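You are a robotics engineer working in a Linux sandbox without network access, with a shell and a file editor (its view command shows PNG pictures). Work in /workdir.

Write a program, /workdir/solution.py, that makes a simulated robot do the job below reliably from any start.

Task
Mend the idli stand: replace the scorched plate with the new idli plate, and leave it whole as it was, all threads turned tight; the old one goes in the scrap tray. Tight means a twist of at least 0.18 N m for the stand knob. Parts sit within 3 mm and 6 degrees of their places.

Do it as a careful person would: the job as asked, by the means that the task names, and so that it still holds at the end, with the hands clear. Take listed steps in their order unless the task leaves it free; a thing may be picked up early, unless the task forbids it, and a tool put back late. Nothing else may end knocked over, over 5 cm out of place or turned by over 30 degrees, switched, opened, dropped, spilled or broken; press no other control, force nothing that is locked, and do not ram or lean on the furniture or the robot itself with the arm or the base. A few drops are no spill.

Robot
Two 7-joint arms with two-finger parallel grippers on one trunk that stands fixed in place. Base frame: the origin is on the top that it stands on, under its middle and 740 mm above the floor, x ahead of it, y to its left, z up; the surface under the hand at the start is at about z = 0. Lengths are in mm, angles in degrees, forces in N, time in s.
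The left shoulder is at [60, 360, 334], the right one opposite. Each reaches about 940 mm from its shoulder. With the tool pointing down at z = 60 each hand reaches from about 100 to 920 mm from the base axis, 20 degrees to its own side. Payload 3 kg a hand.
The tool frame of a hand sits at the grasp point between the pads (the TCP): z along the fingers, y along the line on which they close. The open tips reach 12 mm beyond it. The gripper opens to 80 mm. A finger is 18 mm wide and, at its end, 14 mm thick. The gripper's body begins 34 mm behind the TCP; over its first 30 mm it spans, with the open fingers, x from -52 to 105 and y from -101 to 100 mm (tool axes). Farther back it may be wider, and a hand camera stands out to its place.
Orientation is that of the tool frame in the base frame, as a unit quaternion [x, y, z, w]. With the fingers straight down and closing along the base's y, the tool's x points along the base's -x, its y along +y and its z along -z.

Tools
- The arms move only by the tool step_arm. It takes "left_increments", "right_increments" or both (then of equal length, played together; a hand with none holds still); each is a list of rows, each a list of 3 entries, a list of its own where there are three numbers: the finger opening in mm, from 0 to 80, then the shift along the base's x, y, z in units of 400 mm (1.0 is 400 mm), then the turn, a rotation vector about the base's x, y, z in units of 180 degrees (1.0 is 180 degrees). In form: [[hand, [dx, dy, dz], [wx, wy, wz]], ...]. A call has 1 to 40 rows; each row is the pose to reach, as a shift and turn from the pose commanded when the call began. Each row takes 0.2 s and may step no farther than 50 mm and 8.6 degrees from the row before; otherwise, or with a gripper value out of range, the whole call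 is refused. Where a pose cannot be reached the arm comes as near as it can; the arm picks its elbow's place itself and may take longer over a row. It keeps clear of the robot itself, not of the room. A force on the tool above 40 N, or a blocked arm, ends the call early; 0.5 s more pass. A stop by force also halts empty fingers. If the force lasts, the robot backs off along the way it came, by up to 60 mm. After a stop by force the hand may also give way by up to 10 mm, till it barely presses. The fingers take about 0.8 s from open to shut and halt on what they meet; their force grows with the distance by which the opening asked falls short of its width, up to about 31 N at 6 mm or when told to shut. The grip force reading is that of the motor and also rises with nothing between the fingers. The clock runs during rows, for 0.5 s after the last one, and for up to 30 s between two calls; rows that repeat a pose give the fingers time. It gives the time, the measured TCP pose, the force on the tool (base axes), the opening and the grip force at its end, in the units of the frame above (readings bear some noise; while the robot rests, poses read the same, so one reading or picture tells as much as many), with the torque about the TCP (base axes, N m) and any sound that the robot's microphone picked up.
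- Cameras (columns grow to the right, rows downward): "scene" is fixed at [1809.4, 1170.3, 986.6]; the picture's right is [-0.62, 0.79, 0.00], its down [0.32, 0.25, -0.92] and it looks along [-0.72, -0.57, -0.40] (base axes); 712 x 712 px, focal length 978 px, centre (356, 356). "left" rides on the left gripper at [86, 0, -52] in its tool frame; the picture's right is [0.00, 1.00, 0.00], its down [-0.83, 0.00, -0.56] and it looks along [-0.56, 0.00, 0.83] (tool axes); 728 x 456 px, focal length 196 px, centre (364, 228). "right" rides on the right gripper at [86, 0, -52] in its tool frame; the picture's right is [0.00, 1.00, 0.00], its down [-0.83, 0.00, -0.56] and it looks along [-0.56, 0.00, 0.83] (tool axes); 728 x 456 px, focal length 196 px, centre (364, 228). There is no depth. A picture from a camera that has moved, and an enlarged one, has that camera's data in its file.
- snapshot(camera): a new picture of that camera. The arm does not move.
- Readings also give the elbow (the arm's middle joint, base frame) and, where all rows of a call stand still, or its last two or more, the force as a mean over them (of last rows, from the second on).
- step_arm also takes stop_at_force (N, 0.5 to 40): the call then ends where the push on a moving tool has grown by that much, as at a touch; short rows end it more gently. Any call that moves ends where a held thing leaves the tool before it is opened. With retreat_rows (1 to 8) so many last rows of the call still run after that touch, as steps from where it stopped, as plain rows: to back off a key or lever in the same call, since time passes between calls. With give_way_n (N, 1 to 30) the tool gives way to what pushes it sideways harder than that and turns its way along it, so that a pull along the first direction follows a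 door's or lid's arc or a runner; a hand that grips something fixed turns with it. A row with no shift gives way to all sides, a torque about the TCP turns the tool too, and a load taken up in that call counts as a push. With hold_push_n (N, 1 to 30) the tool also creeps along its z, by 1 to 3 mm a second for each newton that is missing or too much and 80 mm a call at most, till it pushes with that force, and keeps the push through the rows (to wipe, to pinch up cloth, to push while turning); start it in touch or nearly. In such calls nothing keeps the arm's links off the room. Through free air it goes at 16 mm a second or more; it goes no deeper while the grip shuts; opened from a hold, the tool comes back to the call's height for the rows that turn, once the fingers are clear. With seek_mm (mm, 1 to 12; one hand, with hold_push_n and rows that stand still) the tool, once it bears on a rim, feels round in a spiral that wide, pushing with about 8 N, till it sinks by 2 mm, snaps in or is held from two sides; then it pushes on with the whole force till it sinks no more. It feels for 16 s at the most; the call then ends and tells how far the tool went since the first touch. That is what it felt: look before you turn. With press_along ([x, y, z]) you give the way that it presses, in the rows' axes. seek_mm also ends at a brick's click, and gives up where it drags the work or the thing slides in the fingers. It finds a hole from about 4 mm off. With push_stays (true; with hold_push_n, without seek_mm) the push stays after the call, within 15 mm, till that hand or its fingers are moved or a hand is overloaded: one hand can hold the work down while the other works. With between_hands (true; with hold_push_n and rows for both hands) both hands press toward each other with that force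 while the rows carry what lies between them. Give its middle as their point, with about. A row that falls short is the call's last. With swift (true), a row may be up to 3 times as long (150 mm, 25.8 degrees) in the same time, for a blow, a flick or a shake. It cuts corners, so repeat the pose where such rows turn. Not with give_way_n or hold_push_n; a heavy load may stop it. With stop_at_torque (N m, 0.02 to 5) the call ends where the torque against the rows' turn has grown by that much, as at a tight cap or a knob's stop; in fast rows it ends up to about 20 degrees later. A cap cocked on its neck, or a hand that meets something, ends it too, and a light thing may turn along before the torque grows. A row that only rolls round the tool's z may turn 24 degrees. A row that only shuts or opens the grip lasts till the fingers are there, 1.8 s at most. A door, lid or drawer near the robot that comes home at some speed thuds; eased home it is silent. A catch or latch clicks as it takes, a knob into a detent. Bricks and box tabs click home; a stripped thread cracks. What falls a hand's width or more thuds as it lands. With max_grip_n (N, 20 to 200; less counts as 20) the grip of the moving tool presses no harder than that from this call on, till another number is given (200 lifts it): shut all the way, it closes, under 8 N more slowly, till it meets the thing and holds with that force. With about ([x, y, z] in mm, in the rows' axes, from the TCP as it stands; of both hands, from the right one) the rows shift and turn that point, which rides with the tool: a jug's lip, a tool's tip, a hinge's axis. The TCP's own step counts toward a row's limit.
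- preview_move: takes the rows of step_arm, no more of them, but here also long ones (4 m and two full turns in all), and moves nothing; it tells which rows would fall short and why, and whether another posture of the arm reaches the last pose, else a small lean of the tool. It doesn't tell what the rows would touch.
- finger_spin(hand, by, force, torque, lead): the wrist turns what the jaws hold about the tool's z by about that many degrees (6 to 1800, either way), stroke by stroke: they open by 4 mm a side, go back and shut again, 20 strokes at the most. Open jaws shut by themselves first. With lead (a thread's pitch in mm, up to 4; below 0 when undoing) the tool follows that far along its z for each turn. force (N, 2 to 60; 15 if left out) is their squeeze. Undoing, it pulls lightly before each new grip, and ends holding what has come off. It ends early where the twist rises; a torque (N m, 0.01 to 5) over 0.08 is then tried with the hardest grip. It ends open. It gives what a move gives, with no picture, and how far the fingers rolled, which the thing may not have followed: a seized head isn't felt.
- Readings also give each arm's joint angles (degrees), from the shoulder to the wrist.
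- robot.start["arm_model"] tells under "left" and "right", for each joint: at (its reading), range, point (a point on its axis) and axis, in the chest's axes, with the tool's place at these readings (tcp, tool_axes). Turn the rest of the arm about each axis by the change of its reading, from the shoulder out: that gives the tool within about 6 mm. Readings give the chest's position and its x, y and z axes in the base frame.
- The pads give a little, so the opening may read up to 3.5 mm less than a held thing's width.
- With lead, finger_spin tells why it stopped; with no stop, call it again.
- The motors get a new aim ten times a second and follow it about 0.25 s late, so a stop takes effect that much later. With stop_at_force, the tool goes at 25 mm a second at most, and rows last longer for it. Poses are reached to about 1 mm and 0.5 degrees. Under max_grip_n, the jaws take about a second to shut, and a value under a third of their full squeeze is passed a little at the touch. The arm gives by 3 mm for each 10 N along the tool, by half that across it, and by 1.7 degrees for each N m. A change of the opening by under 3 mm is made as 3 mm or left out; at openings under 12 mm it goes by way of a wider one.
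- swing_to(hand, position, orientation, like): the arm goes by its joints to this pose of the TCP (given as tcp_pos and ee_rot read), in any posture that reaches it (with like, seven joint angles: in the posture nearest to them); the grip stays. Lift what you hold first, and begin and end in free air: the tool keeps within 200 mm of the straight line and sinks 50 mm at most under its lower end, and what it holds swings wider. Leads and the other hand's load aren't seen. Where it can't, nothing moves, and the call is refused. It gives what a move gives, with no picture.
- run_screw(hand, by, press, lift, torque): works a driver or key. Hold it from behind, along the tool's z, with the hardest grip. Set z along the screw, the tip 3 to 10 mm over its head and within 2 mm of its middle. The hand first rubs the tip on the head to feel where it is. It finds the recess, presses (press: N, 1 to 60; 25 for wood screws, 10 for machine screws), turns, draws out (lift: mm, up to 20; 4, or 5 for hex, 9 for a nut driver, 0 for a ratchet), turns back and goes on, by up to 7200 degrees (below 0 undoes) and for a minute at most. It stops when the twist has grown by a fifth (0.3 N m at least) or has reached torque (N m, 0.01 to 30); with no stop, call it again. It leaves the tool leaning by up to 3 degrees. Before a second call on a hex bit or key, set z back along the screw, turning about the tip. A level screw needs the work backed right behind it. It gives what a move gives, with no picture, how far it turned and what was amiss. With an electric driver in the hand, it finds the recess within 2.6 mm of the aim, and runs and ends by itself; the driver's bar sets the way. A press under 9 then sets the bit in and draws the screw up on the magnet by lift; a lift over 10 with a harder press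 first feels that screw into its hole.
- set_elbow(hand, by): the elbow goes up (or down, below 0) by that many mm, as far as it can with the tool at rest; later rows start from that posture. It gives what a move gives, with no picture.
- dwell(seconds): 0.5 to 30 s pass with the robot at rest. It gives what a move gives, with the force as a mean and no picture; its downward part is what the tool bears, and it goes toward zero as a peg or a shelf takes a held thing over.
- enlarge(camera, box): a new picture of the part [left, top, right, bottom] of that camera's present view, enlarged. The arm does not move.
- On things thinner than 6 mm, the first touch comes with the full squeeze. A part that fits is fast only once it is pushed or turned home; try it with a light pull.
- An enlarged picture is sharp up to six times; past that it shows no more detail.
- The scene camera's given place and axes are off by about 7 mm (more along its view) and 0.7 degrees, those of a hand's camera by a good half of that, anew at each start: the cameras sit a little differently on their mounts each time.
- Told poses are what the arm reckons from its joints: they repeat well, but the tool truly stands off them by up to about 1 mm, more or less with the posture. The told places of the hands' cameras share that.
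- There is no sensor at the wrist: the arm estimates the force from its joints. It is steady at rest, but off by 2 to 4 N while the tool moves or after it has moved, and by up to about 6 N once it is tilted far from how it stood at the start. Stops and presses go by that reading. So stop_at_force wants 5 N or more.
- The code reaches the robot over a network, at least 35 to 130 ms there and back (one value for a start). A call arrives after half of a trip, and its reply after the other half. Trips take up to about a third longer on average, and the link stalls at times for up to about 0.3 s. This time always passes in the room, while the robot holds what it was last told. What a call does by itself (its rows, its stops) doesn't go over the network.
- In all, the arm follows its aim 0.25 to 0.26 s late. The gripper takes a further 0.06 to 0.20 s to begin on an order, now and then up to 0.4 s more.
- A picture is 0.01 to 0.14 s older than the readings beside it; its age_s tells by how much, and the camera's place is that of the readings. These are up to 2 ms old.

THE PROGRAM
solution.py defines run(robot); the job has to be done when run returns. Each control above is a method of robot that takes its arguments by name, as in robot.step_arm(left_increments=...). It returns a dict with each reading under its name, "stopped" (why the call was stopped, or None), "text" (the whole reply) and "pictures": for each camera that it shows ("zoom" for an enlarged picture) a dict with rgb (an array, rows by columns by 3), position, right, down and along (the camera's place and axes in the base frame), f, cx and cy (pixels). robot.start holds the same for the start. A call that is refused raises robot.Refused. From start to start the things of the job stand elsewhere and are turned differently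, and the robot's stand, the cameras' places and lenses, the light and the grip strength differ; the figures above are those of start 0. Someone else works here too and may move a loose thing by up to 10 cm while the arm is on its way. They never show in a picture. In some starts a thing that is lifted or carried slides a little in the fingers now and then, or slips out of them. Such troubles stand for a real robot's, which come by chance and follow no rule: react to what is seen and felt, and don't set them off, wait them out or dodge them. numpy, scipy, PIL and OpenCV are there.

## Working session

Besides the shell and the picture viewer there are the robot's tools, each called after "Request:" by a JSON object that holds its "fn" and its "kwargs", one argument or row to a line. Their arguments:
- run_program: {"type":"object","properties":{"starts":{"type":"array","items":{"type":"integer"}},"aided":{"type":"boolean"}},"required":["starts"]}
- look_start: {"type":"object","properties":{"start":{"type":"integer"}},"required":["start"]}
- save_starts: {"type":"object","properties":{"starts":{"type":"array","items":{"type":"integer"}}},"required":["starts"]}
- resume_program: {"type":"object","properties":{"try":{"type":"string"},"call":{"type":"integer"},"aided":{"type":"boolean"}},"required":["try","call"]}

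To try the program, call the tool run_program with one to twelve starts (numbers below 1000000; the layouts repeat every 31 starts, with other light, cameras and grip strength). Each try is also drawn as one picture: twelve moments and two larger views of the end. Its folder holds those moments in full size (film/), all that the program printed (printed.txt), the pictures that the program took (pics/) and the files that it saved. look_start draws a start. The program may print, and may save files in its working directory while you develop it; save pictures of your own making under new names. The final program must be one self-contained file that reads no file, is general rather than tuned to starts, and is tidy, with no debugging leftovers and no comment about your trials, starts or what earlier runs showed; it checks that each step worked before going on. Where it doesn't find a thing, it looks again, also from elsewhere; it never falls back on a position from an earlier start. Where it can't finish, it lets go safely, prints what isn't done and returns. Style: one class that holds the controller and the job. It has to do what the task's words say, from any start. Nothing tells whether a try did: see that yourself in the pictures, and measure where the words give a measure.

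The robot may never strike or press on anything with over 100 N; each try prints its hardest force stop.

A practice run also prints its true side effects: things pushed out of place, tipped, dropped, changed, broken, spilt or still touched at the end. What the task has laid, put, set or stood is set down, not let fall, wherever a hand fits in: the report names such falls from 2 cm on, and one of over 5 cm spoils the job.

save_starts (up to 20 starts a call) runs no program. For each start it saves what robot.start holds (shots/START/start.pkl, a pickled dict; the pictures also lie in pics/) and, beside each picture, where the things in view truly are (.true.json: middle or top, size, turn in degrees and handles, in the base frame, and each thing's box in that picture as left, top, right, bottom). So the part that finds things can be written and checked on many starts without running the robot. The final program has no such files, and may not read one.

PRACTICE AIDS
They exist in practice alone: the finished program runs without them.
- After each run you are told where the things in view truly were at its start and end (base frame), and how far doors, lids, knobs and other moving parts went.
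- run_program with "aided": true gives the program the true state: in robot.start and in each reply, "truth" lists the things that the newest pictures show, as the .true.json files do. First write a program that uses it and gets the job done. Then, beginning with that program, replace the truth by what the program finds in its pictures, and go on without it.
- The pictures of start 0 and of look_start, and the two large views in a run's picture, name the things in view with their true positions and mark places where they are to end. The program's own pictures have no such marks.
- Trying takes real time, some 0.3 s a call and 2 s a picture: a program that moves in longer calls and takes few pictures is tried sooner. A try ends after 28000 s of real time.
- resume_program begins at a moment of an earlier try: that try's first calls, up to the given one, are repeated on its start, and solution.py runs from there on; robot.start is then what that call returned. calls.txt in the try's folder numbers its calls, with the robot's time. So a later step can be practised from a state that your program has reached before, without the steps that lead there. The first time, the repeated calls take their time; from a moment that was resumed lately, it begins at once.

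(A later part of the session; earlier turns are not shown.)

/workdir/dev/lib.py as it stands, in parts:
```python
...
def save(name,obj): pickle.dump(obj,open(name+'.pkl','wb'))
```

View /tmp/m.png

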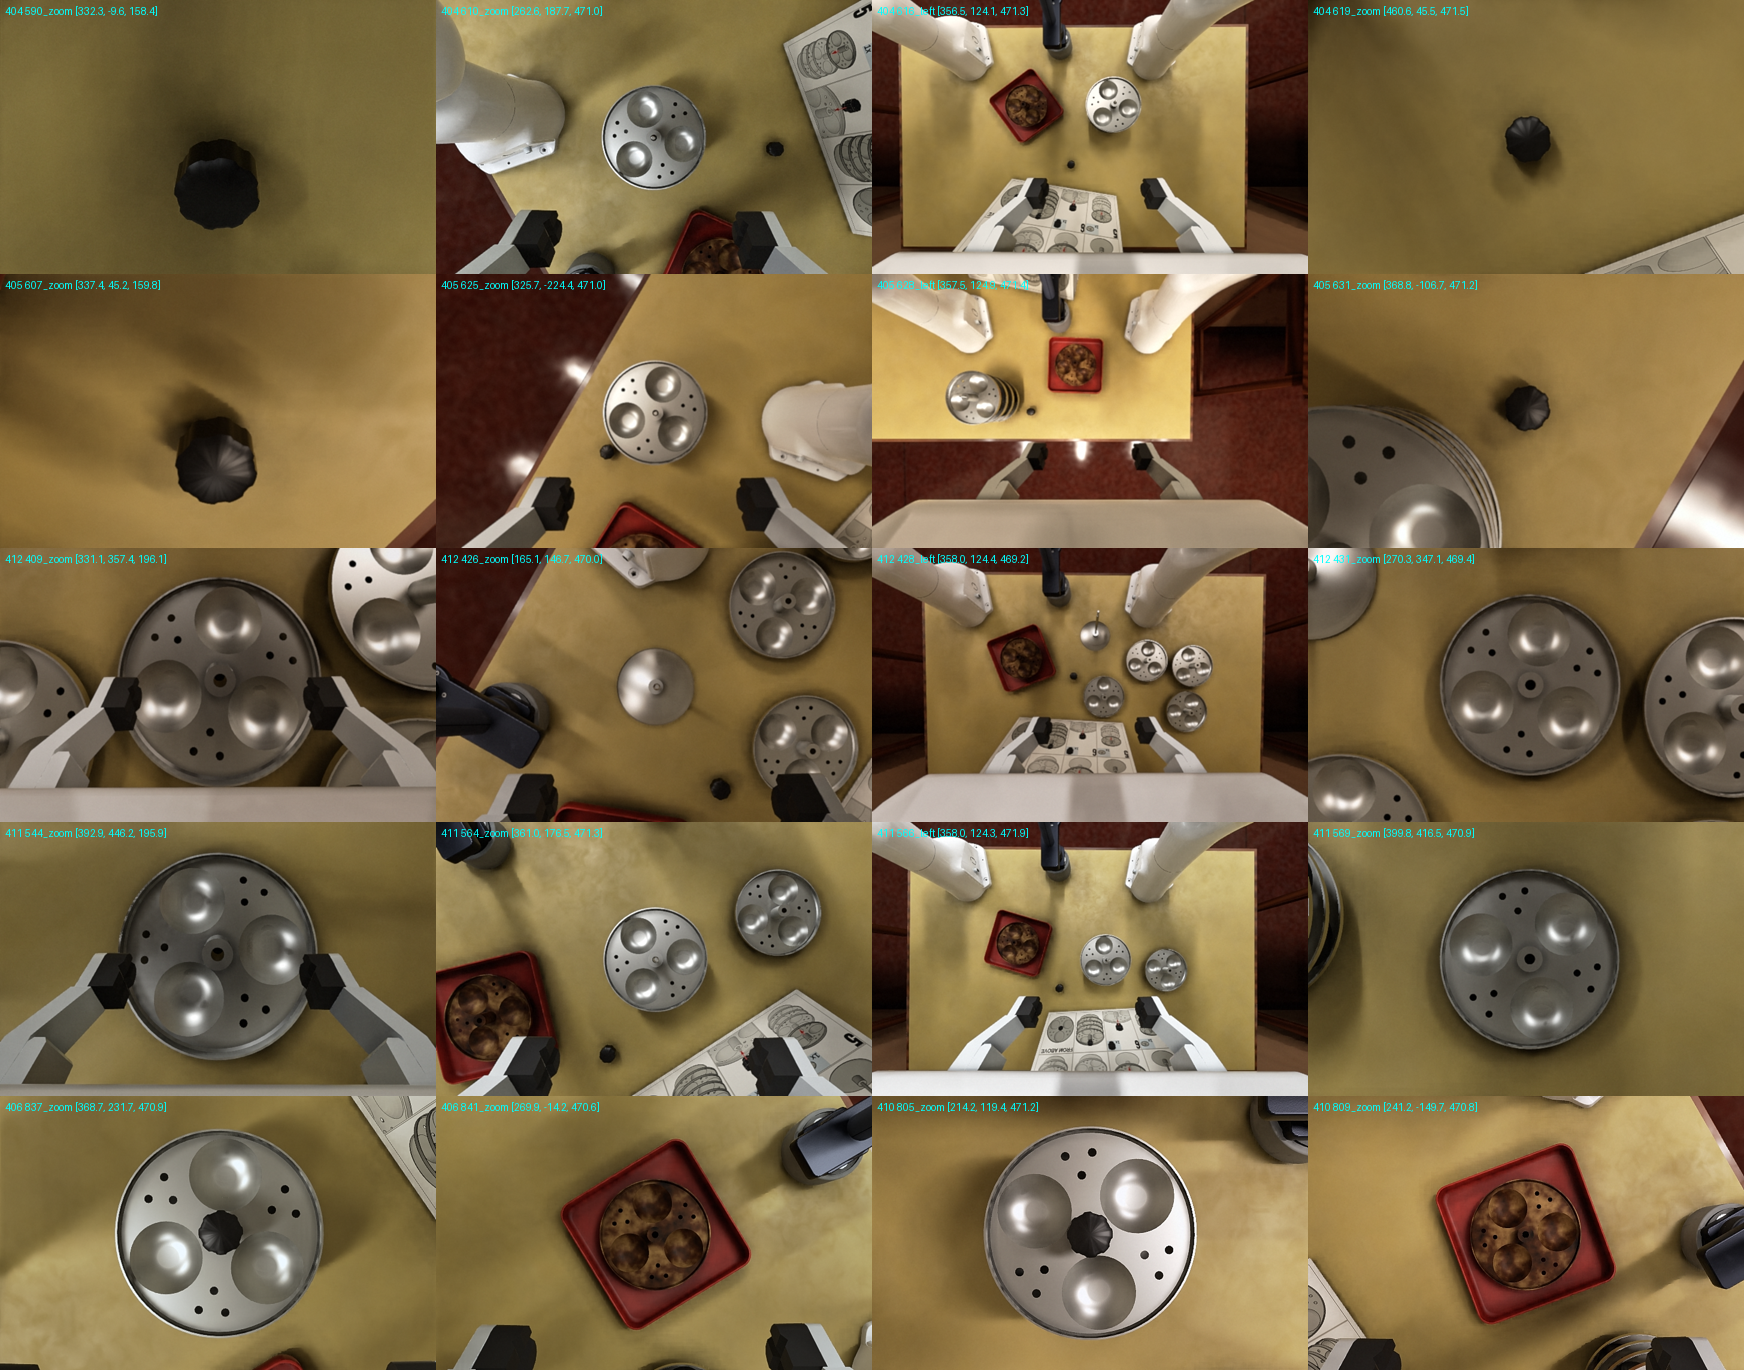

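Request:
{"fn": "run_program", "kwargs": {
  "starts": [415,416,417,418,419,420,421,422,423,424,425,426]
}}

```text
start 415: the program ran to its end; ended at 1139 s after 783 calls; force stops 0; side effects: none; picture: runs/087_start415/film.png
truly, at the start (base frame, mm): idli stand foot middle [394.0, 87.0, 82.0], turned -44.0 degrees; idli plate middle [359.0, 315.0, 21.0], turned -98.0 degrees; idli plate middle [394.0, 87.0, 69.0], turned 16.0 degrees; idli plate middle [394.0, 87.0, 99.0], turned -44.0 degrees; idli plate middle [395.0, 88.0, 129.0], turned 16.0 degrees; stand knob middle [394.0, 87.0, 163.0], turned -44.0 degrees; scorched plate middle [394.0, 87.0, 39.0], turned -44.0 degrees; scrap top [386.0, -179.0, 4.0], turned -88.0 degrees; scrap tray middle [386.0, -179.0, 14.0], turned -88.0 degrees; idli stand leaflet middle [648.0, 62.0, 133.0], turned -98.0 degrees
truly, at the end (base frame, mm): idli plate middle [394.0, 88.0, 39.0], turned -44.0 degrees; idli plate middle [394.0, 88.0, 69.0], turned 16.0 degrees; idli plate middle [394.0, 88.0, 99.0], turned -44.0 degrees; idli plate middle [394.0, 88.0, 129.0], turned 16.0 degrees; stand knob middle [394.0, 89.0, 163.0], turned 2.0 degrees; scorched plate middle [386.0, -179.0, 25.0], turned -42.0 degrees; scrap top [386.0, -179.0, 4.0], turned -88.0 degrees
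Done: the stand is mended, its knob tightened with about 0.58 N m.

start 416: the program ran to its end; ended at 1204 s after 799 calls; force stops 0; side effects: none; picture: runs/087_start416/film.png
truly, at the start (base frame, mm): idli stand foot middle [321.0, 104.0, 82.0], turned -65.0 degrees; idli plate middle [345.0, 268.0, 21.0], turned 29.0 degrees; idli plate middle [321.0, 104.0, 69.0], turned 18.0 degrees; idli plate middle [322.0, 104.0, 99.0], turned -31.0 degrees; idli plate middle [321.0, 104.0, 129.0], turned 29.0 degrees; stand knob middle [321.0, 104.0, 163.0], turned -64.0 degrees; scorched plate middle [322.0, 104.0, 39.0], turned -32.0 degrees; scrap top [301.0, -154.0, 4.0], turned -102.0 degrees; idli stand leaflet middle [659.0, 3.0, 133.0], turned -98.0 degrees; scrap tray middle [301.0, -154.0, 14.0], turned -102.0 degrees
truly, at the end (base frame, mm): idli stand foot middle [322.0, 105.0, 82.0], turned -69.0 degrees; idli plate middle [322.0, 105.0, 39.0], turned -30.0 degrees; idli plate middle [322.0, 105.0, 69.0], turned 30.0 degrees; idli plate middle [323.0, 104.0, 99.0], turned -30.0 degrees; idli plate middle [322.0, 104.0, 129.0], turned 29.0 degrees; stand knob middle [322.0, 105.0, 163.0], turned -33.0 degrees; scorched plate middle [302.0, -154.0, 25.0], turned -15.0 degrees; scrap top [301.0, -154.0, 4.0], turned -102.0 degrees
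Done: the stand is mended, its knob tightened with about 0.42 N m.

start 417: the program ran to its end; ended at 1208 s after 809 calls; force stops 0; side effects: none; picture: runs/087_start417/film.png
truly, at the start (base frame, mm): idli stand foot middle [327.0, 170.0, 82.0], turned -68.0 degrees; idli plate middle [243.0, 323.0, 21.0], turned -89.0 degrees; idli plate middle [327.0, 170.0, 69.0], turned -8.0 degrees; idli plate middle [327.0, 170.0, 99.0], turned -68.0 degrees; idli plate middle [327.0, 170.0, 129.0], turned -8.0 degrees; stand knob middle [327.0, 170.0, 163.0], turned -68.0 degrees; scorched plate middle [327.0, 170.0, 39.0], turned -68.0 degrees; scrap top [330.0, -95.0, 4.0], turned -95.0 degrees; idli stand leaflet middle [608.0, -22.0, 133.0], turned -75.0 degrees; scrap tray middle [330.0, -95.0, 14.0], turned -95.0 degrees
truly, at the end (base frame, mm): idli stand foot middle [329.0, 170.0, 82.0], turned -67.0 degrees; idli plate middle [328.0, 170.0, 39.0], turned -67.0 degrees; idli plate middle [328.0, 171.0, 69.0], turned -7.0 degrees; idli plate middle [328.0, 170.0, 99.0], turned -67.0 degrees; idli plate middle [328.0, 171.0, 129.0], turned -8.0 degrees; stand knob middle [329.0, 170.0, 163.0], turned -33.0 degrees; scorched plate middle [331.0, -95.0, 25.0], turned -59.0 degrees; scrap top [330.0, -95.0, 4.0], turned -95.0 degrees
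put knob on: the fingers missed the knob
Done: the stand is mended, its knob tightened with about 0.42 N m.

start 418: the program ran to its end; ended at 1242 s after 810 calls; force stops 0; side effects: none; picture: runs/087_start418/film.png
truly, at the start (base frame, mm): idli stand foot middle [333.0, 160.0, 82.0], turned -129.0 degrees; idli plate middle [412.0, 223.0, 27.0], turned -88.0 degrees; idli plate middle [333.0, 159.0, 69.0], turned -69.0 degrees; idli plate middle [333.0, 159.0, 99.0], turned -129.0 degrees; idli plate middle [333.0, 160.0, 129.0], turned -69.0 degrees; stand knob middle [333.0, 160.0, 163.0], turned -129.0 degrees; scorched plate middle [333.0, 161.0, 39.0], turned -133.0 degrees; scrap top [186.0, -125.0, 4.0], turned 85.0 degrees; idli stand leaflet middle [628.0, -108.0, 133.0], turned -106.0 degrees; scrap tray middle [186.0, -125.0, 14.0], turned 85.0 degrees
truly, at the end (base frame, mm): idli stand foot middle [333.0, 161.0, 82.0], turned -136.0 degrees; idli plate middle [334.0, 160.0, 39.0], turned -130.0 degrees; idli plate middle [334.0, 161.0, 69.0], turned -71.0 degrees; idli plate middle [334.0, 160.0, 99.0], turned -131.0 degrees; idli plate middle [333.0, 160.0, 129.0], turned -69.0 degrees; stand knob middle [333.0, 161.0, 163.0], turned -97.0 degrees; scorched plate middle [187.0, -125.0, 25.0], turned -123.0 degrees; scrap top [186.0, -125.0, 4.0], turned 85.0 degrees
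restack: the left hand stopped in row 7 (left hand): the held thing left the tool; the commanded pose is now the measured one
Done: the stand is mended, its knob tightened with about 0.37 N m.

start 419: the program ran to its end; ended at 1146 s after 746 calls; force stops 0; side effects: none; picture: runs/087_start419/film.png
truly, at the start (base frame, mm): idli stand foot middle [329.0, 85.0, 82.0], turned -77.0 degrees; idli plate middle [230.0, 220.0, 21.0], turned -83.0 degrees; idli plate middle [329.0, 85.0, 69.0], turned -17.0 degrees; idli plate middle [329.0, 86.0, 99.0], turned -77.0 degrees; idli plate middle [329.0, 86.0, 129.0], turned -17.0 degrees; stand knob middle [329.0, 85.0, 163.0], turned -77.0 degrees; scorched plate middle [329.0, 85.0, 39.0], turned -77.0 degrees; scrap top [353.0, -223.0, 4.0], turned -56.0 degrees; idli stand leaflet middle [575.0, 178.0, 133.0], turned -99.0 degrees; scrap tray middle [353.0, -223.0, 14.0], turned -56.0 degrees
truly, at the end (base frame, mm): idli stand foot middle [330.0, 86.0, 82.0], turned -75.0 degrees; idli plate middle [329.0, 86.0, 39.0], turned 164.0 degrees; idli plate middle [329.0, 86.0, 69.0], turned -16.0 degrees; idli plate middle [329.0, 86.0, 99.0], turned -77.0 degrees; idli plate middle [329.0, 86.0, 129.0], turned -17.0 degrees; stand knob middle [330.0, 86.0, 163.0], turned -36.0 degrees; scorched plate middle [353.0, -223.0, 25.0], turned -104.0 degrees; scrap top [353.0, -223.0, 4.0], turned -56.0 degrees
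Done: the stand is mended, its knob tightened with about 0.45 N m.

start 420: the program ran to its end; ended at 1159 s after 783 calls; force stops 0; side effects: none; picture: runs/087_start420/film.png
truly, at the start (base frame, mm): idli stand foot middle [387.0, 274.0, 84.0], turned -87.0 degrees; idli plate middle [382.0, 403.0, 24.0], turned -110.0 degrees; idli plate middle [387.0, 275.0, 70.0], turned -48.0 degrees; idli plate middle [386.0, 274.0, 100.0], turned -93.0 degrees; idli plate middle [386.0, 273.0, 130.0], turned -32.0 degrees; stand knob middle [386.0, 272.0, 164.0], turned -84.0 degrees; scorched plate middle [387.0, 275.0, 40.0], turned -87.0 degrees; scrap top [319.0, -102.0, 4.0], turned -67.0 degrees; idli stand leaflet middle [641.0, 250.0, 133.0], turned -91.0 degrees
truly, at the end (base frame, mm): idli stand foot middle [388.0, 273.0, 82.0], turned -90.0 degrees; idli plate middle [388.0, 274.0, 39.0], turned -91.0 degrees; idli plate middle [387.0, 274.0, 69.0], turned -151.0 degrees; idli plate middle [387.0, 273.0, 99.0], turned -92.0 degrees; idli plate middle [387.0, 273.0, 129.0], turned -33.0 degrees; stand knob middle [388.0, 273.0, 163.0], turned -55.0 degrees; scorched plate middle [320.0, -103.0, 25.0], turned -80.0 degrees; scrap top [319.0, -102.0, 4.0], turned -67.0 degrees
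Done: the stand is mended, its knob tightened with about 0.33 N m.

start 421: the program ran to its end; ended at 1149 s after 769 calls; force stops 0; side effects: none; picture: runs/087_start421/film.png
truly, at the start (base frame, mm): idli stand foot middle [226.0, -209.0, 82.0], turned 76.0 degrees; idli plate middle [272.0, -361.0, 21.0], turned 71.0 degrees; idli plate middle [226.0, -209.0, 69.0], turned 136.0 degrees; idli plate middle [226.0, -209.0, 99.0], turned 76.0 degrees; idli plate middle [225.0, -209.0, 129.0], turned 136.0 degrees; stand knob middle [226.0, -209.0, 163.0], turned 76.0 degrees; scorched plate middle [226.0, -209.0, 39.0], turned 76.0 degrees; scrap top [299.0, 118.0, 4.0], turned 71.0 degrees
truly, at the end (base frame, mm): idli stand foot middle [226.0, -209.0, 82.0], turned 77.0 degrees; idli plate middle [226.0, -209.0, 39.0], turned 77.0 degrees; idli plate middle [226.0, -208.0, 69.0], turned 135.0 degrees; idli plate middle [226.0, -208.0, 99.0], turned 76.0 degrees; idli plate middle [226.0, -208.0, 129.0], turned 136.0 degrees; stand knob middle [226.0, -209.0, 163.0], turned 127.0 degrees; scorched plate middle [299.0, 117.0, 25.0], turned 82.0 degrees; scrap top [299.0, 118.0, 4.0], turned 71.0 degrees
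Done: the stand is mended, its knob tightened with about 0.42 N m.

start 422: the program ran to its end; ended at 1110 s after 766 calls; force stops 0; side effects: none; picture: runs/087_start422/film.png
truly, at the start (base frame, mm): idli stand foot middle [177.0, 146.0, 82.0], turned -82.0 degrees; idli plate middle [256.0, 401.0, 21.0], turned -107.0 degrees; idli plate middle [177.0, 146.0, 69.0], turned -22.0 degrees; idli plate middle [178.0, 146.0, 99.0], turned -82.0 degrees; idli plate middle [178.0, 146.0, 129.0], turned -22.0 degrees; stand knob middle [177.0, 146.0, 163.0], turned -82.0 degrees; scorched plate middle [177.0, 146.0, 39.0], turned -82.0 degrees; idli stand leaflet middle [593.0, 264.0, 133.0], turned -94.0 degrees
truly, at the end (base frame, mm): idli stand foot middle [178.0, 144.0, 82.0], turned -83.0 degrees; idli plate middle [178.0, 144.0, 39.0], turned -84.0 degrees; idli plate middle [178.0, 145.0, 69.0], turned -23.0 degrees; idli plate middle [178.0, 145.0, 99.0], turned -83.0 degrees; idli plate middle [178.0, 145.0, 129.0], turned -23.0 degrees; stand knob middle [178.0, 144.0, 163.0], turned -40.0 degrees; scorched plate middle [219.0, -109.0, 25.0], turned -80.0 degrees; scrap top [217.0, -109.0, 4.0], turned -59.0 degrees
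Done: the stand is mended, its knob tightened with about 0.45 N m.

start 423: the program ran to its end; ended at 1142 s after 762 calls; force stops 0; side effects: none; picture: runs/087_start423/film.png
truly, at the start (base frame, mm): idli stand foot middle [320.0, 144.0, 82.0], turned -52.0 degrees; idli plate middle [226.0, 248.0, 21.0], turned -75.0 degrees; idli plate middle [320.0, 144.0, 69.0], turned 8.0 degrees; idli plate middle [320.0, 145.0, 99.0], turned -52.0 degrees; idli plate middle [321.0, 145.0, 129.0], turned 8.0 degrees; stand knob middle [320.0, 144.0, 163.0], turned -52.0 degrees; scorched plate middle [320.0, 144.0, 39.0], turned -52.0 degrees; scrap top [299.0, -125.0, 4.0], turned -81.0 degrees; idli stand leaflet middle [629.0, 197.0, 133.0], turned -86.0 degrees; scrap tray middle [299.0, -125.0, 14.0], turned -81.0 degrees
truly, at the end (base frame, mm): idli stand foot middle [320.0, 144.0, 82.0], turned -50.0 degrees; idli plate middle [319.0, 144.0, 39.0], turned -51.0 degrees; idli plate middle [319.0, 144.0, 69.0], turned 9.0 degrees; idli plate middle [319.0, 145.0, 99.0], turned -51.0 degrees; idli plate middle [319.0, 145.0, 129.0], turned 9.0 degrees; stand knob middle [320.0, 144.0, 163.0], turned -10.0 degrees; scorched plate middle [300.0, -125.0, 25.0], turned -48.0 degrees; scrap top [299.0, -125.0, 4.0], turned -81.0 degrees
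Done: the stand is mended, its knob tightened with about 0.38 N m.

start 424: the program ran to its end; ended at 1114 s after 772 calls; force stops 0; side effects: none; picture: runs/087_start424/film.png
truly, at the start (base frame, mm): idli stand foot middle [358.0, 295.0, 82.0], turned -111.0 degrees; idli plate middle [294.0, 444.0, 21.0], turned -85.0 degrees; idli plate middle [359.0, 295.0, 69.0], turned -58.0 degrees; idli plate middle [359.0, 295.0, 99.0], turned -118.0 degrees; idli plate middle [359.0, 295.0, 129.0], turned -58.0 degrees; stand knob middle [358.0, 295.0, 163.0], turned -112.0 degrees; scorched plate middle [359.0, 294.0, 39.0], turned -126.0 degrees; scrap top [304.0, 5.0, 4.0], turned -68.0 degrees; idli stand leaflet middle [622.0, 175.0, 133.0], turned -100.0 degrees; scrap tray middle [304.0, 5.0, 14.0], turned -68.0 degrees
truly, at the end (base frame, mm): idli stand foot middle [358.0, 295.0, 82.0], turned -115.0 degrees; idli plate middle [358.0, 295.0, 39.0], turned -117.0 degrees; idli plate middle [358.0, 296.0, 69.0], turned -58.0 degrees; idli plate middle [358.0, 296.0, 99.0], turned -118.0 degrees; idli plate middle [358.0, 296.0, 129.0], turned -58.0 degrees; stand knob middle [358.0, 295.0, 163.0], turned -38.0 degrees; scorched plate middle [305.0, 6.0, 25.0], turned -126.0 degrees; scrap top [304.0, 5.0, 4.0], turned -68.0 degrees
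Done: the stand is mended, its knob tightened with about 0.50 N m.

start 425: the program ran to its end; ended at 1190 s after 784 calls; force stops 0; side effects: none; picture: runs/087_start425/film.png
truly, at the start (base frame, mm): idli stand foot middle [391.0, 388.0, 82.0], turned -61.0 degrees; idli plate middle [260.0, 457.0, 21.0], turned -78.0 degrees; idli plate middle [391.0, 388.0, 69.0], turned -1.0 degrees; idli plate middle [391.0, 389.0, 99.0], turned -61.0 degrees; idli plate middle [391.0, 389.0, 129.0], turned -1.0 degrees; stand knob middle [391.0, 388.0, 163.0], turned -61.0 degrees; scorched plate middle [391.0, 388.0, 39.0], turned -61.0 degrees; scrap top [344.0, -3.0, 4.0], turned -93.0 degrees; idli stand leaflet middle [656.0, 236.0, 133.0], turned -82.0 degrees; scrap tray middle [344.0, -3.0, 14.0], turned -93.0 degrees
truly, at the end (base frame, mm): idli stand foot middle [391.0, 389.0, 82.0], turned -60.0 degrees; idli plate middle [391.0, 389.0, 39.0], turned -60.0 degrees; idli plate middle [392.0, 389.0, 69.0], turned -1.0 degrees; idli plate middle [392.0, 389.0, 99.0], turned -60.0 degrees; idli plate middle [392.0, 388.0, 129.0], turned 0.0 degrees; stand knob middle [391.0, 389.0, 163.0], turned 60.0 degrees; scorched plate middle [346.0, -4.0, 25.0], turned -46.0 degrees; scrap top [344.0, -3.0, 4.0], turned -93.0 degrees
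Done: the stand is mended, its knob tightened with about 0.41 N m.

start 426: the program ran to its end; ended at 1224 s after 823 calls; force stops 0; side effects: none; picture: runs/087_start426/film.png
truly, at the start (base frame, mm): idli stand foot middle [363.0, 197.0, 82.0], turned -41.0 degrees; idli plate middle [292.0, 335.0, 21.0], turned -70.0 degrees; idli plate middle [363.0, 197.0, 69.0], turned 19.0 degrees; idli plate middle [363.0, 197.0, 99.0], turned -41.0 degrees; idli plate middle [363.0, 197.0, 129.0], turned 19.0 degrees; stand knob middle [363.0, 197.0, 163.0], turned -41.0 degrees; scorched plate middle [363.0, 197.0, 39.0], turned -41.0 degrees; scrap top [377.0, -65.0, 4.0], turned -107.0 degrees; idli stand leaflet middle [666.0, 215.0, 133.0], turned -95.0 degrees; scrap tray middle [377.0, -65.0, 14.0], turned -107.0 degrees
truly, at the end (base frame, mm): idli stand foot middle [363.0, 198.0, 82.0], turned -41.0 degrees; idli plate middle [363.0, 198.0, 39.0], turned 80.0 degrees; idli plate middle [363.0, 198.0, 69.0], turned 20.0 degrees; idli plate middle [363.0, 199.0, 99.0], turned -41.0 degrees; idli plate middle [363.0, 199.0, 129.0], turned 19.0 degrees; stand knob middle [363.0, 198.0, 163.0], turned 97.0 degrees; scorched plate middle [378.0, -65.0, 25.0], turned 9.0 degrees; scrap top [377.0, -65.0, 4.0], turned -107.0 degrees
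Done: the stand is mended, its knob tightened with about 0.50 N m.
```

Request:
{"fn": "run_program", "kwargs": {
  "starts": [427,428,429,430,431,432,433]
}}

```text
start 427: the program ran to its end; ended at 1161 s after 810 calls; force stops 0; side effects: none; picture: runs/088_start427/film.png
truly, at the start (base frame, mm): idli stand foot middle [361.0, 207.0, 82.0], turned -49.0 degrees; idli plate middle [301.0, 394.0, 21.0], turned -80.0 degrees; idli plate middle [361.0, 207.0, 69.0], turned 11.0 degrees; idli plate middle [361.0, 208.0, 99.0], turned -49.0 degrees; idli plate middle [361.0, 208.0, 129.0], turned 11.0 degrees; stand knob middle [361.0, 207.0, 163.0], turned -49.0 degrees; scorched plate middle [361.0, 207.0, 39.0], turned -49.0 degrees; idli stand leaflet middle [617.0, 180.0, 133.0], turned -81.0 degrees
truly, at the end (base frame, mm): idli stand foot middle [362.0, 208.0, 82.0], turned -46.0 degrees; idli plate middle [362.0, 209.0, 39.0], turned -47.0 degrees; idli plate middle [361.0, 208.0, 69.0], turned 12.0 degrees; idli plate middle [362.0, 207.0, 99.0], turned -48.0 degrees; idli plate middle [361.0, 208.0, 129.0], turned 12.0 degrees; stand knob middle [362.0, 208.0, 163.0], turned -18.0 degrees; scorched plate middle [209.0, -83.0, 25.0], turned -42.0 degrees; scrap top [208.0, -83.0, 4.0], turned -69.0 degrees
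Done: the stand is mended, its knob tightened with about 0.39 N m.

start 428: the program ran to its end; ended at 1144 s after 786 calls; force stops 0; side effects: none; picture: runs/088_start428/film.png
truly, at the start (base frame, mm): idli stand foot middle [337.0, 159.0, 82.0], turned -70.0 degrees; idli plate middle [262.0, 356.0, 21.0], turned -85.0 degrees; idli plate middle [337.0, 159.0, 69.0], turned -10.0 degrees; idli plate middle [337.0, 160.0, 99.0], turned -70.0 degrees; idli plate middle [337.0, 160.0, 129.0], turned -10.0 degrees; stand knob middle [337.0, 159.0, 163.0], turned -70.0 degrees; scorched plate middle [337.0, 159.0, 39.0], turned -70.0 degrees; scrap top [228.0, -99.0, 4.0], turned -93.0 degrees; idli stand leaflet middle [632.0, 76.0, 133.0], turned -74.0 degrees
truly, at the end (base frame, mm): idli stand foot middle [338.0, 161.0, 82.0], turned -69.0 degrees; idli plate middle [337.0, 161.0, 39.0], turned 171.0 degrees; idli plate middle [338.0, 160.0, 69.0], turned -130.0 degrees; idli plate middle [338.0, 160.0, 99.0], turned -70.0 degrees; idli plate middle [338.0, 160.0, 129.0], turned -10.0 degrees; stand knob middle [338.0, 161.0, 163.0], turned -30.0 degrees; scorched plate middle [228.0, -100.0, 25.0], turned -62.0 degrees; scrap top [228.0, -99.0, 4.0], turned -93.0 degrees
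Done: the stand is mended, its knob tightened with about 0.34 N m.

start 429: the program ran to its end; ended at 1242 s after 826 calls; force stops 0; side effects: none; picture: runs/088_start429/film.png
truly, at the start (base frame, mm): idli stand foot middle [158.0, 164.0, 82.0], turned -143.0 degrees; idli plate middle [337.0, 288.0, 21.0], turned -107.0 degrees; idli plate middle [158.0, 164.0, 69.0], turned -83.0 degrees; idli plate middle [158.0, 164.0, 99.0], turned -143.0 degrees; idli plate middle [158.0, 163.0, 129.0], turned -83.0 degrees; stand knob middle [158.0, 164.0, 163.0], turned -143.0 degrees; scorched plate middle [158.0, 164.0, 39.0], turned -143.0 degrees; scrap top [295.0, -114.0, 4.0], turned -75.0 degrees; idli stand leaflet middle [591.0, 86.0, 133.0], turned -99.0 degrees; scrap tray middle [295.0, -114.0, 14.0], turned -75.0 degrees
truly, at the end (base frame, mm): idli stand foot middle [157.0, 165.0, 82.0], turned -142.0 degrees; idli plate middle [157.0, 165.0, 39.0], turned 97.0 degrees; idli plate middle [157.0, 166.0, 69.0], turned -82.0 degrees; idli plate middle [158.0, 165.0, 99.0], turned -142.0 degrees; idli plate middle [158.0, 165.0, 129.0], turned -82.0 degrees; stand knob middle [157.0, 165.0, 163.0], turned -120.0 degrees; scorched plate middle [296.0, -114.0, 25.0], turned -118.0 degrees; scrap top [295.0, -114.0, 4.0], turned -75.0 degrees
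restack: the new plate is not where it was
Done: the stand is mended, its knob tightened with about 0.39 N m.

start 430: the program ran to its end; ended at 1225 s after 854 calls; force stops 0; side effects: none; picture: runs/088_start430/film.png
truly, at the start (base frame, mm): idli stand foot middle [225.0, 187.0, 82.0], turned -98.0 degrees; idli plate middle [315.0, 406.0, 21.0], turned -75.0 degrees; idli plate middle [225.0, 187.0, 69.0], turned -38.0 degrees; idli plate middle [225.0, 187.0, 99.0], turned -98.0 degrees; idli plate middle [226.0, 187.0, 129.0], turned -38.0 degrees; stand knob middle [225.0, 187.0, 163.0], turned -98.0 degrees; scorched plate middle [225.0, 187.0, 39.0], turned -98.0 degrees; idli stand leaflet middle [632.0, 131.0, 133.0], turned -103.0 degrees
truly, at the end (base frame, mm): idli stand foot middle [226.0, 187.0, 82.0], turned -97.0 degrees; idli plate middle [227.0, 187.0, 39.0], turned -96.0 degrees; idli plate middle [226.0, 187.0, 69.0], turned -38.0 degrees; idli plate middle [227.0, 187.0, 99.0], turned -98.0 degrees; idli plate middle [226.0, 187.0, 129.0], turned -38.0 degrees; stand knob middle [226.0, 187.0, 163.0], turned -62.0 degrees; scorched plate middle [269.0, -117.0, 25.0], turned -94.0 degrees; scrap top [268.0, -116.0, 4.0], turned -95.0 degrees
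restack: the new plate is not where it was
restack: the left hand stopped in row 15 (left hand): the held thing left the tool; the commanded pose is now the measured one
Done: the stand is mended, its knob tightened with about 0.51 N m.

start 431: the program ran to its end; ended at 1185 s after 818 calls; force stops 0; side effects: none; picture: runs/088_start431/film.png
truly, at the start (base frame, mm): idli stand foot middle [312.0, 192.0, 82.0], turned -65.0 degrees; idli plate middle [268.0, 308.0, 28.0], turned -106.0 degrees; idli plate middle [311.0, 192.0, 69.0], turned -5.0 degrees; idli plate middle [311.0, 192.0, 99.0], turned -65.0 degrees; idli plate middle [311.0, 192.0, 129.0], turned -5.0 degrees; stand knob middle [312.0, 192.0, 163.0], turned -65.0 degrees; scorched plate middle [311.0, 192.0, 39.0], turned -65.0 degrees; scrap top [311.0, -195.0, 4.0], turned -79.0 degrees; idli stand leaflet middle [540.0, 167.0, 133.0], turned -94.0 degrees; scrap tray middle [311.0, -195.0, 14.0], turned -79.0 degrees
truly, at the end (base frame, mm): idli stand foot middle [310.0, 195.0, 82.0], turned -64.0 degrees; idli plate middle [310.0, 194.0, 39.0], turned 175.0 degrees; idli plate middle [310.0, 194.0, 69.0], turned -3.0 degrees; idli plate middle [310.0, 194.0, 99.0], turned -65.0 degrees; idli plate middle [310.0, 194.0, 129.0], turned -5.0 degrees; stand knob middle [310.0, 195.0, 163.0], turned -6.0 degrees; scorched plate middle [312.0, -195.0, 25.0], turned -136.0 degrees; scrap top [311.0, -195.0, 4.0], turned -79.0 degrees
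unstack: something lies where it meant to set down
restack: the left hand stopped in row 7 (left hand): the held thing left the tool; the commanded pose is now the measured one
Done: the stand is mended, its knob tightened with about 0.40 N m.

start 432: the program ran to its end; ended at 1269 s after 833 calls; force stops 0; side effects: none; picture: runs/088_start432/film.png
truly, at the start (base frame, mm): idli stand foot middle [249.0, 239.0, 82.0], turned -38.0 degrees; idli plate middle [226.0, 408.0, 21.0], turned -71.0 degrees; idli plate middle [250.0, 240.0, 69.0], turned 22.0 degrees; idli plate middle [249.0, 240.0, 99.0], turned -38.0 degrees; idli plate middle [250.0, 240.0, 129.0], turned 22.0 degrees; stand knob middle [249.0, 239.0, 163.0], turned -38.0 degrees; scorched plate middle [249.0, 239.0, 39.0], turned -38.0 degrees; idli stand leaflet middle [607.0, 179.0, 133.0], turned -86.0 degrees; scrap tray middle [255.0, -83.0, 14.0], turned -62.0 degrees
truly, at the end (base frame, mm): idli stand foot middle [251.0, 240.0, 82.0], turned -36.0 degrees; idli plate middle [251.0, 240.0, 39.0], turned -37.0 degrees; idli plate middle [251.0, 240.0, 69.0], turned 23.0 degrees; idli plate middle [251.0, 240.0, 99.0], turned -37.0 degrees; idli plate middle [251.0, 241.0, 129.0], turned 22.0 degrees; stand knob middle [251.0, 240.0, 163.0], turned -3.0 degrees; scorched plate middle [255.0, -83.0, 25.0], turned -30.0 degrees; scrap top [255.0, -83.0, 4.0], turned -62.0 degrees
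Done: the stand is mended, its knob tightened with about 0.46 N m.

start 433: the program ran to its end; ended at 1241 s after 795 calls; force stops 0; side effects: none; picture: runs/088_start433/film.png
truly, at the start (base frame, mm): idli plate middle [220.0, 276.0, 21.0], turned -87.0 degrees; idli plate middle [64.0, 170.0, 69.0], turned -79.0 degrees; idli plate middle [64.0, 170.0, 99.0], turned -139.0 degrees; idli plate middle [64.0, 170.0, 129.0], turned -79.0 degrees; stand knob middle [64.0, 171.0, 163.0], turned -139.0 degrees; scorched plate middle [64.0, 171.0, 39.0], turned -139.0 degrees; scrap top [259.0, -240.0, 4.0], turned -80.0 degrees; idli stand leaflet middle [599.0, 10.0, 133.0], turned -96.0 degrees
truly, at the end (base frame, mm): idli stand foot middle [65.0, 171.0, 82.0], turned -138.0 degrees; idli plate middle [65.0, 171.0, 39.0], turned -138.0 degrees; idli plate middle [65.0, 170.0, 69.0], turned -79.0 degrees; idli plate middle [65.0, 170.0, 99.0], turned -140.0 degrees; idli plate middle [65.0, 171.0, 129.0], turned -79.0 degrees; stand knob middle [65.0, 171.0, 163.0], turned -104.0 degrees; scorched plate middle [261.0, -242.0, 25.0], turned -72.0 degrees; scrap top [259.0, -240.0, 4.0], turned -80.0 degrees
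Done: the stand is mended, its knob tightened with about 0.44 N m.
```

```bash
cd /workdir && cmp src.py solution.py && cmp solution.py runs/088_start433/solution.py && cmp solution.py runs/086_start403/solution.py && echo "solution.py is the tested file"; grep -nE "open\(|truth|pickle|import (os|sys|time)|^class " solution.py; python - <<'E'
import numpy as np, glob, os
from PIL import Image, ImageDraw
# true end poses as reported: foot (x,y,yaw), then plates bottom to top
D={403:((371,-165,36),[(371,-165,35),(371,-166,95),(371,-166,35),(371,-166,95)]),
404:((259,188,-135),[(259,188,-133),(259,188,-73),(259,188,-133),(259,188,-73)]),
405:((320,-223,69),[(321,-223,70),(320,-223,130),(320,-223,69),(320,-223,130)]),
406:((370,232,-34),[(370,231,-35),(371,231,24),(370,232,-35),(369,232,24)]),
407:((133,-185,-94),[(133,-186,-93),(133,-186,-34),(133,-186,-94),(133,-185,-35)]),
408:((237,135,-108),[(236,135,-109),(236,135,-49),(236,134,-109),(236,134,-50)]),
409:((159,178,-129),[(158,178,-129),(158,178,171),(158,178,-130),(158,178,-70)]),
410:((215,121,-111),[(215,120,-111),(215,120,-51),(215,121,-112),(215,120,-52)]),
411:((360,178,27),[(360,177,-92),(360,177,87),(360,177,28),(360,177,87)]),
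412:((163,148,-130),[(163,148,-130),(163,147,-69),(164,147,-130),(164,147,-70)]),
413:((271,24,None),[(271,24,-106),(270,23,-47),(271,24,-107),(271,24,-48)]),
414:((323,164,-88),[(323,164,-90),(323,164,-30),(323,164,-91),(323,164,-31)]),
415:((394,89,None),[(394,88,-44),(394,88,16),(394,88,-44),(394,88,16)]),
416:((322,105,-69),[(322,105,-30),(322,105,30),(323,104,-30),(322,104,29)]),
417:((329,170,-67),[(328,170,-67),(328,171,-7),(328,170,-67),(328,171,-8)]),
418:((333,161,-136),[(334,160,-130),(334,161,-71),(334,160,-131),(333,160,-69)]),
419:((330,86,-75),[(329,86,164),(329,86,-16),(329,86,-77),(329,86,-17)]),
420:((388,273,-90),[(388,274,-91),(387,274,-151),(387,273,-92),(387,273,-33)]),
421:((226,-209,77),[(226,-209,77),(226,-208,135),(226,-208,76),(226,-208,136)]),
422:((178,144,-83),[(178,144,-84),(178,145,-23),(178,145,-83),(178,145,-23)]),
423:((320,144,-50),[(319,144,-51),(319,144,9),(319,145,-51),(319,145,9)]),
424:((358,295,-115),[(358,295,-117),(358,296,-58),(358,296,-118),(358,296,-58)]),
425:((391,389,-60),[(391,389,-60),(392,389,-1),(392,389,-60),(392,388,0)]),
426:((363,198,-41),[(363,198,80),(363,198,20),(363,199,-41),(363,199,19)]),
427:((362,208,-46),[(362,209,-47),(361,208,12),(362,207,-48),(361,208,12)]),
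428:((338,161,-69),[(337,161,171),(338,160,-130),(338,160,-70),(338,160,-10)]),
429:((157,165,-142),[(157,165,97),(157,166,-82),(158,165,-142),(158,165,-82)]),
430:((226,187,-97),[(227,187,-96),(226,187,-38),(227,187,-98),(226,187,-38)]),
431:((310,195,-64),[(310,194,175),(310,194,-3),(310,194,-65),(310,194,-5)]),
432:((251,240,-36),[(251,240,-37),(251,240,23),(251,240,-37),(251,241,22)]),
433:((65,171,-138),[(65,171,-138),(65,170,-79),(65,170,-140),(65,171,-79)])}
w=lambda a:(a+60)%120-60
for s,(f,P) in D.items():
    P=np.array(P,float); y=P[:,2]-60*np.arange(4)
    print(s,'off axis %.1f'%np.hypot(*(P[:,:2]-f[:2]).T).max(),'stagger %.0f'%np.ptp(w(y-y[0])),'vs foot','not told' if f[2] is None else '%.0f'%abs(w(y-f[2])).max(),
          '|',open(glob.glob('runs/08[678]_start%d/printed.txt'%s)[0]).read().replace('\n','; ').replace('Done: the stand is mended, its knob tightened with about','')[:150].replace('; the commanded pose is now the measured one',''))
W=Image.new('RGB',(300*6,188*7))
for i,s in enumerate(range(415,434)):
    d=glob.glob('runs/08[78]_start%d'%s)[0]
    z=sorted(glob.glob(d+'/pics/*_zoom.png'),key=lambda p:int(os.path.basename(p).split('_')[0]))[-2:]
    for k,p in enumerate(z):
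        im=Image.open(p).convert('RGB').resize((300,188)); ImageDraw.Draw(im).text((4,4),str(s),fill=(0,255,255))
        n=2*i+k; W.paste(im,(300*(n%6),188*(n//6)))
W.save('/tmp/ends.png')
E
```

```text
solution.py is the tested file
174:class IdliStandMender:
403 off axis 1.0 stagger 0 vs foot 1 |  0.38 N m.; 
404 off axis 0.0 stagger 0 vs foot 2 | put knob on: the fingers missed the knob;  0.50 N m.; 
405 off axis 1.0 stagger 1 vs foot 1 | put knob on: the fingers missed the knob;  0.34 N m.; 
406 off axis 1.4 stagger 1 vs foot 2 |  0.54 N m.; 
407 off axis 1.0 stagger 2 vs foot 1 |  0.44 N m.; 
408 off axis 1.4 stagger 1 vs foot 2 |  0.36 N m.; 
409 off axis 1.0 stagger 1 vs foot 1 |  0.40 N m.; 
410 off axis 1.0 stagger 1 vs foot 1 |  0.41 N m.; 
411 off axis 1.0 stagger 1 vs foot 1 | restack: the left hand stopped in row 6 (left hand): the held thing left the tool;  0.38 N m.; 
412 off axis 1.4 stagger 1 vs foot 1 | restack: the fingers missed the new plate;  0.33 N m.; 
413 off axis 1.4 stagger 2 vs foot not told |  0.47 N m.; 
414 off axis 0.0 stagger 1 vs foot 3 |  0.33 N m.; 
415 off axis 1.0 stagger 0 vs foot not told |  0.58 N m.; 
416 off axis 1.4 stagger 1 vs foot 39 |  0.42 N m.; 
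417 off axis 1.4 stagger 1 vs foot 1 | put knob on: the fingers missed the knob;  0.42 N m.; 
418 off axis 1.4 stagger 2 vs foot 7 | restack: the left hand stopped in row 7 (left hand): the held thing left the tool;  0.37 N m.; 
419 off axis 1.0 stagger 1 vs foot 2 |  0.45 N m.; 
420 off axis 1.4 stagger 2 vs foot 3 |  0.33 N m.; 
421 off axis 1.0 stagger 2 vs foot 2 |  0.42 N m.; 
422 off axis 1.0 stagger 1 vs foot 1 |  0.45 N m.; 
423 off axis 1.4 stagger 0 vs foot 1 |  0.38 N m.; 
424 off axis 1.0 stagger 1 vs foot 3 |  0.50 N m.; 
425 off axis 1.4 stagger 1 vs foot 1 |  0.41 N m.; 
426 off axis 1.0 stagger 1 vs foot 1 |  0.50 N m.; 
427 off axis 1.0 stagger 1 vs foot 2 |  0.39 N m.; 
428 off axis 1.0 stagger 1 vs foot 1 |  0.34 N m.; 
429 off axis 1.0 stagger 1 vs foot 1 | restack: the new plate is not where it was;  0.39 N m.; 
430 off axis 1.0 stagger 2 vs foot 1 | restack: the new plate is not where it was; restack: the left hand stopped in row 15 (left hand): the held thing left the tool; the commanded pose is 
431 off axis 1.0 stagger 2 vs foot 1 | unstack: something lies where it meant to set down; restack: the left hand stopped in row 7 (left hand): the held thing left the tool; the commanded p
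432 off axis 1.0 stagger 1 vs foot 2 |  0.46 N m.; 
433 off axis 1.0 stagger 2 vs foot 2 |  0.44 N m.; 
```

View /tmp/ends.png

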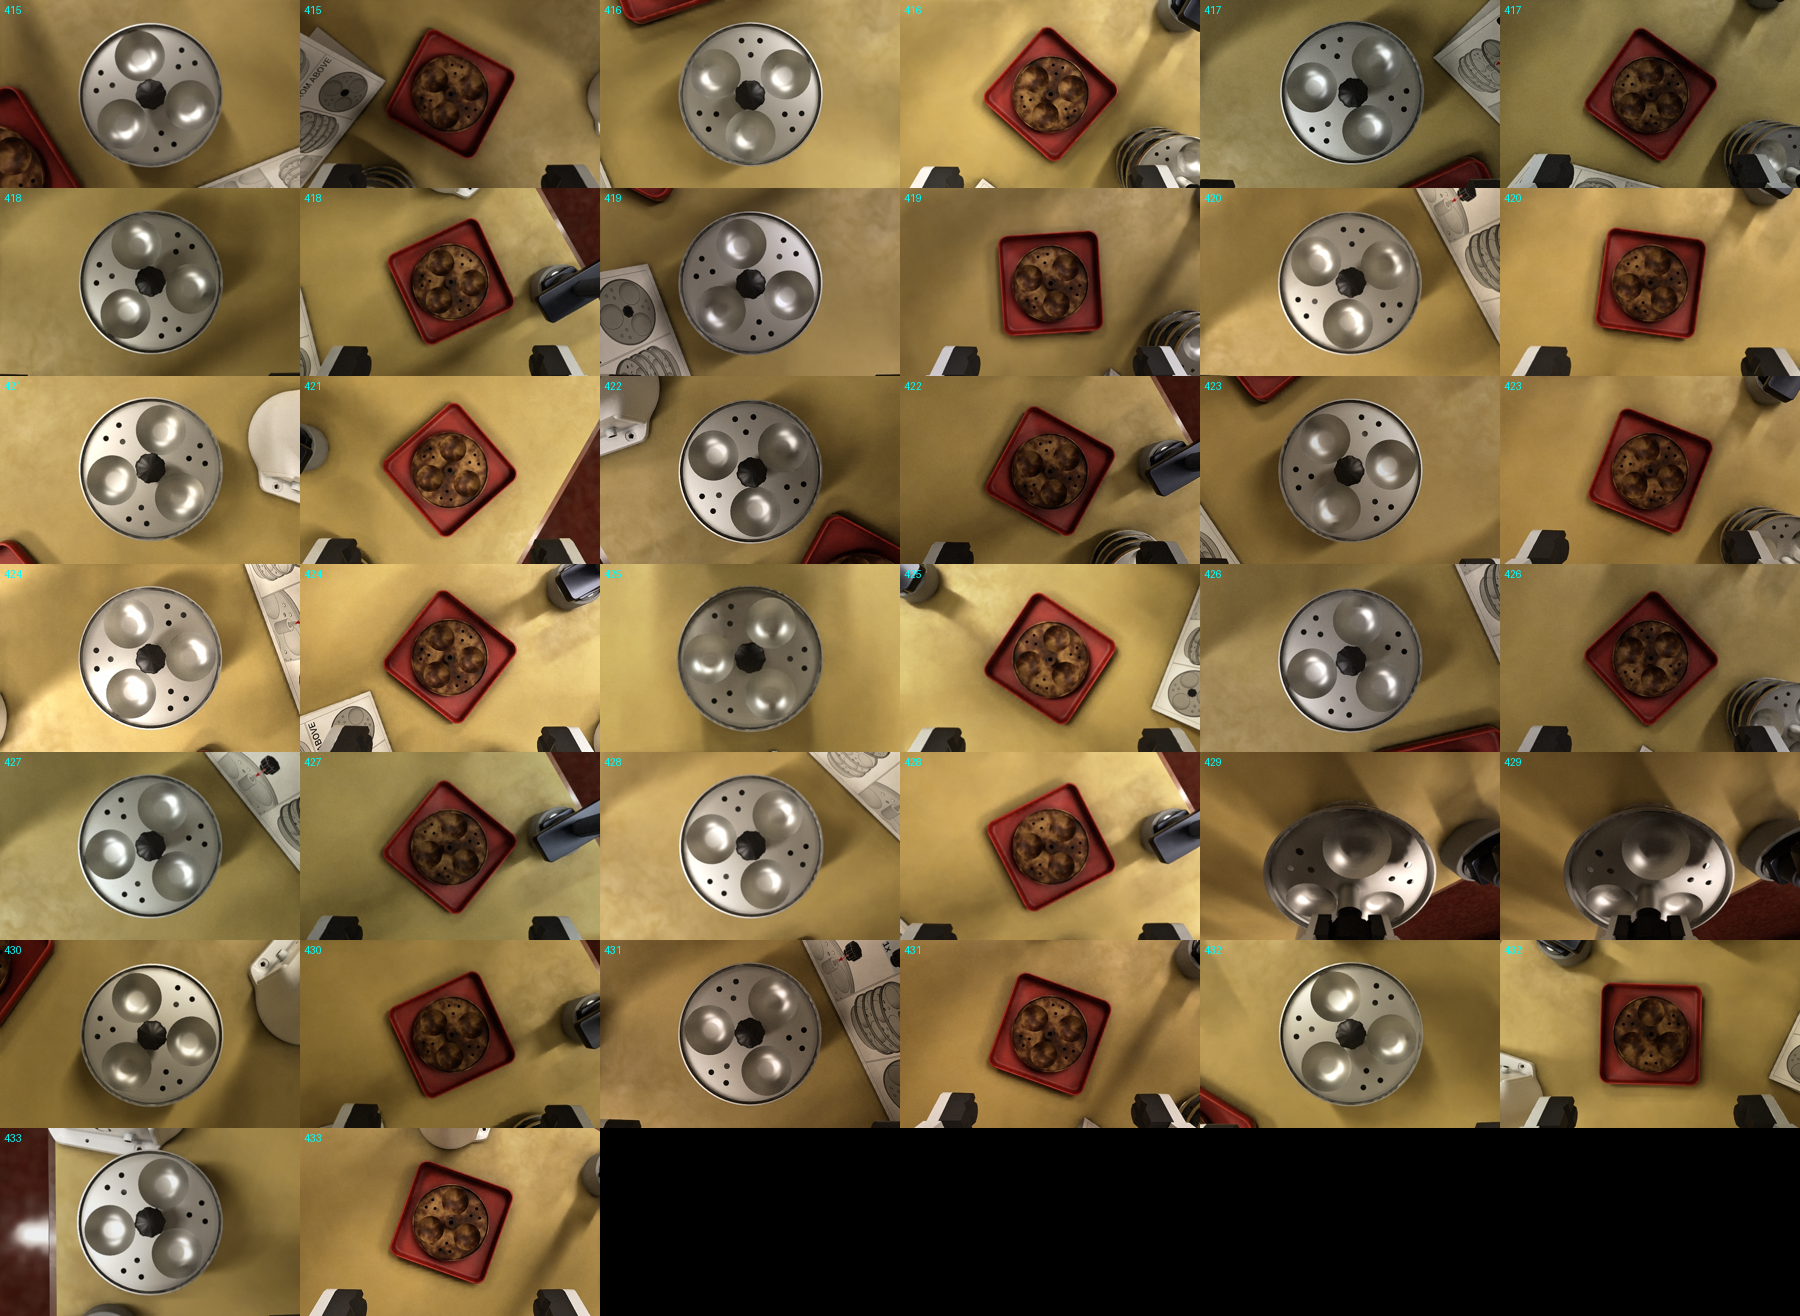

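```bash
cd /workdir && ls runs/088_start429/pics | grep png | sort -n | tail -4; ls runs/088_start429/pics | grep -c png; tail -32 runs/088_start429/calls.txt | tr '\n' ';'
```

```text
853_zoom.png
860_zoom.png
870_zoom.png
874_zoom.png
140
795 1202.2 s enlarge;796 1204.3 s swing_to;797 1204.4 s preview_move;798 1206.2 s step_arm;799 1207.3 s dwell;800 1208.1 s step_arm;801 1209.2 s dwell;802 1209.3 s enlarge;803 1210.6 s step_arm;804 1211.7 s dwell;805 1212.5 s step_arm;806 1213.5 s dwell;807 1214.3 s step_arm;808 1215.4 s dwell;809 1216.2 s step_arm;810 1218.2 s step_arm;811 1219.7 s step_arm;812 1219.8 s enlarge;813 1221.2 s step_arm;814 1222.2 s step_arm;815 1223.8 s step_arm;816 1223.9 s enlarge;817 1225.0 s step_arm;818 1227.4 s step_arm;819 1228.6 s step_arm;820 1228.7 s preview_move;821 1229.7 s step_arm;822 1230.8 s dwell;823 1230.9 s preview_move;824 1233.1 s step_arm;825 1237.9 s swing_to;826 1241.5 s step_arm;
```

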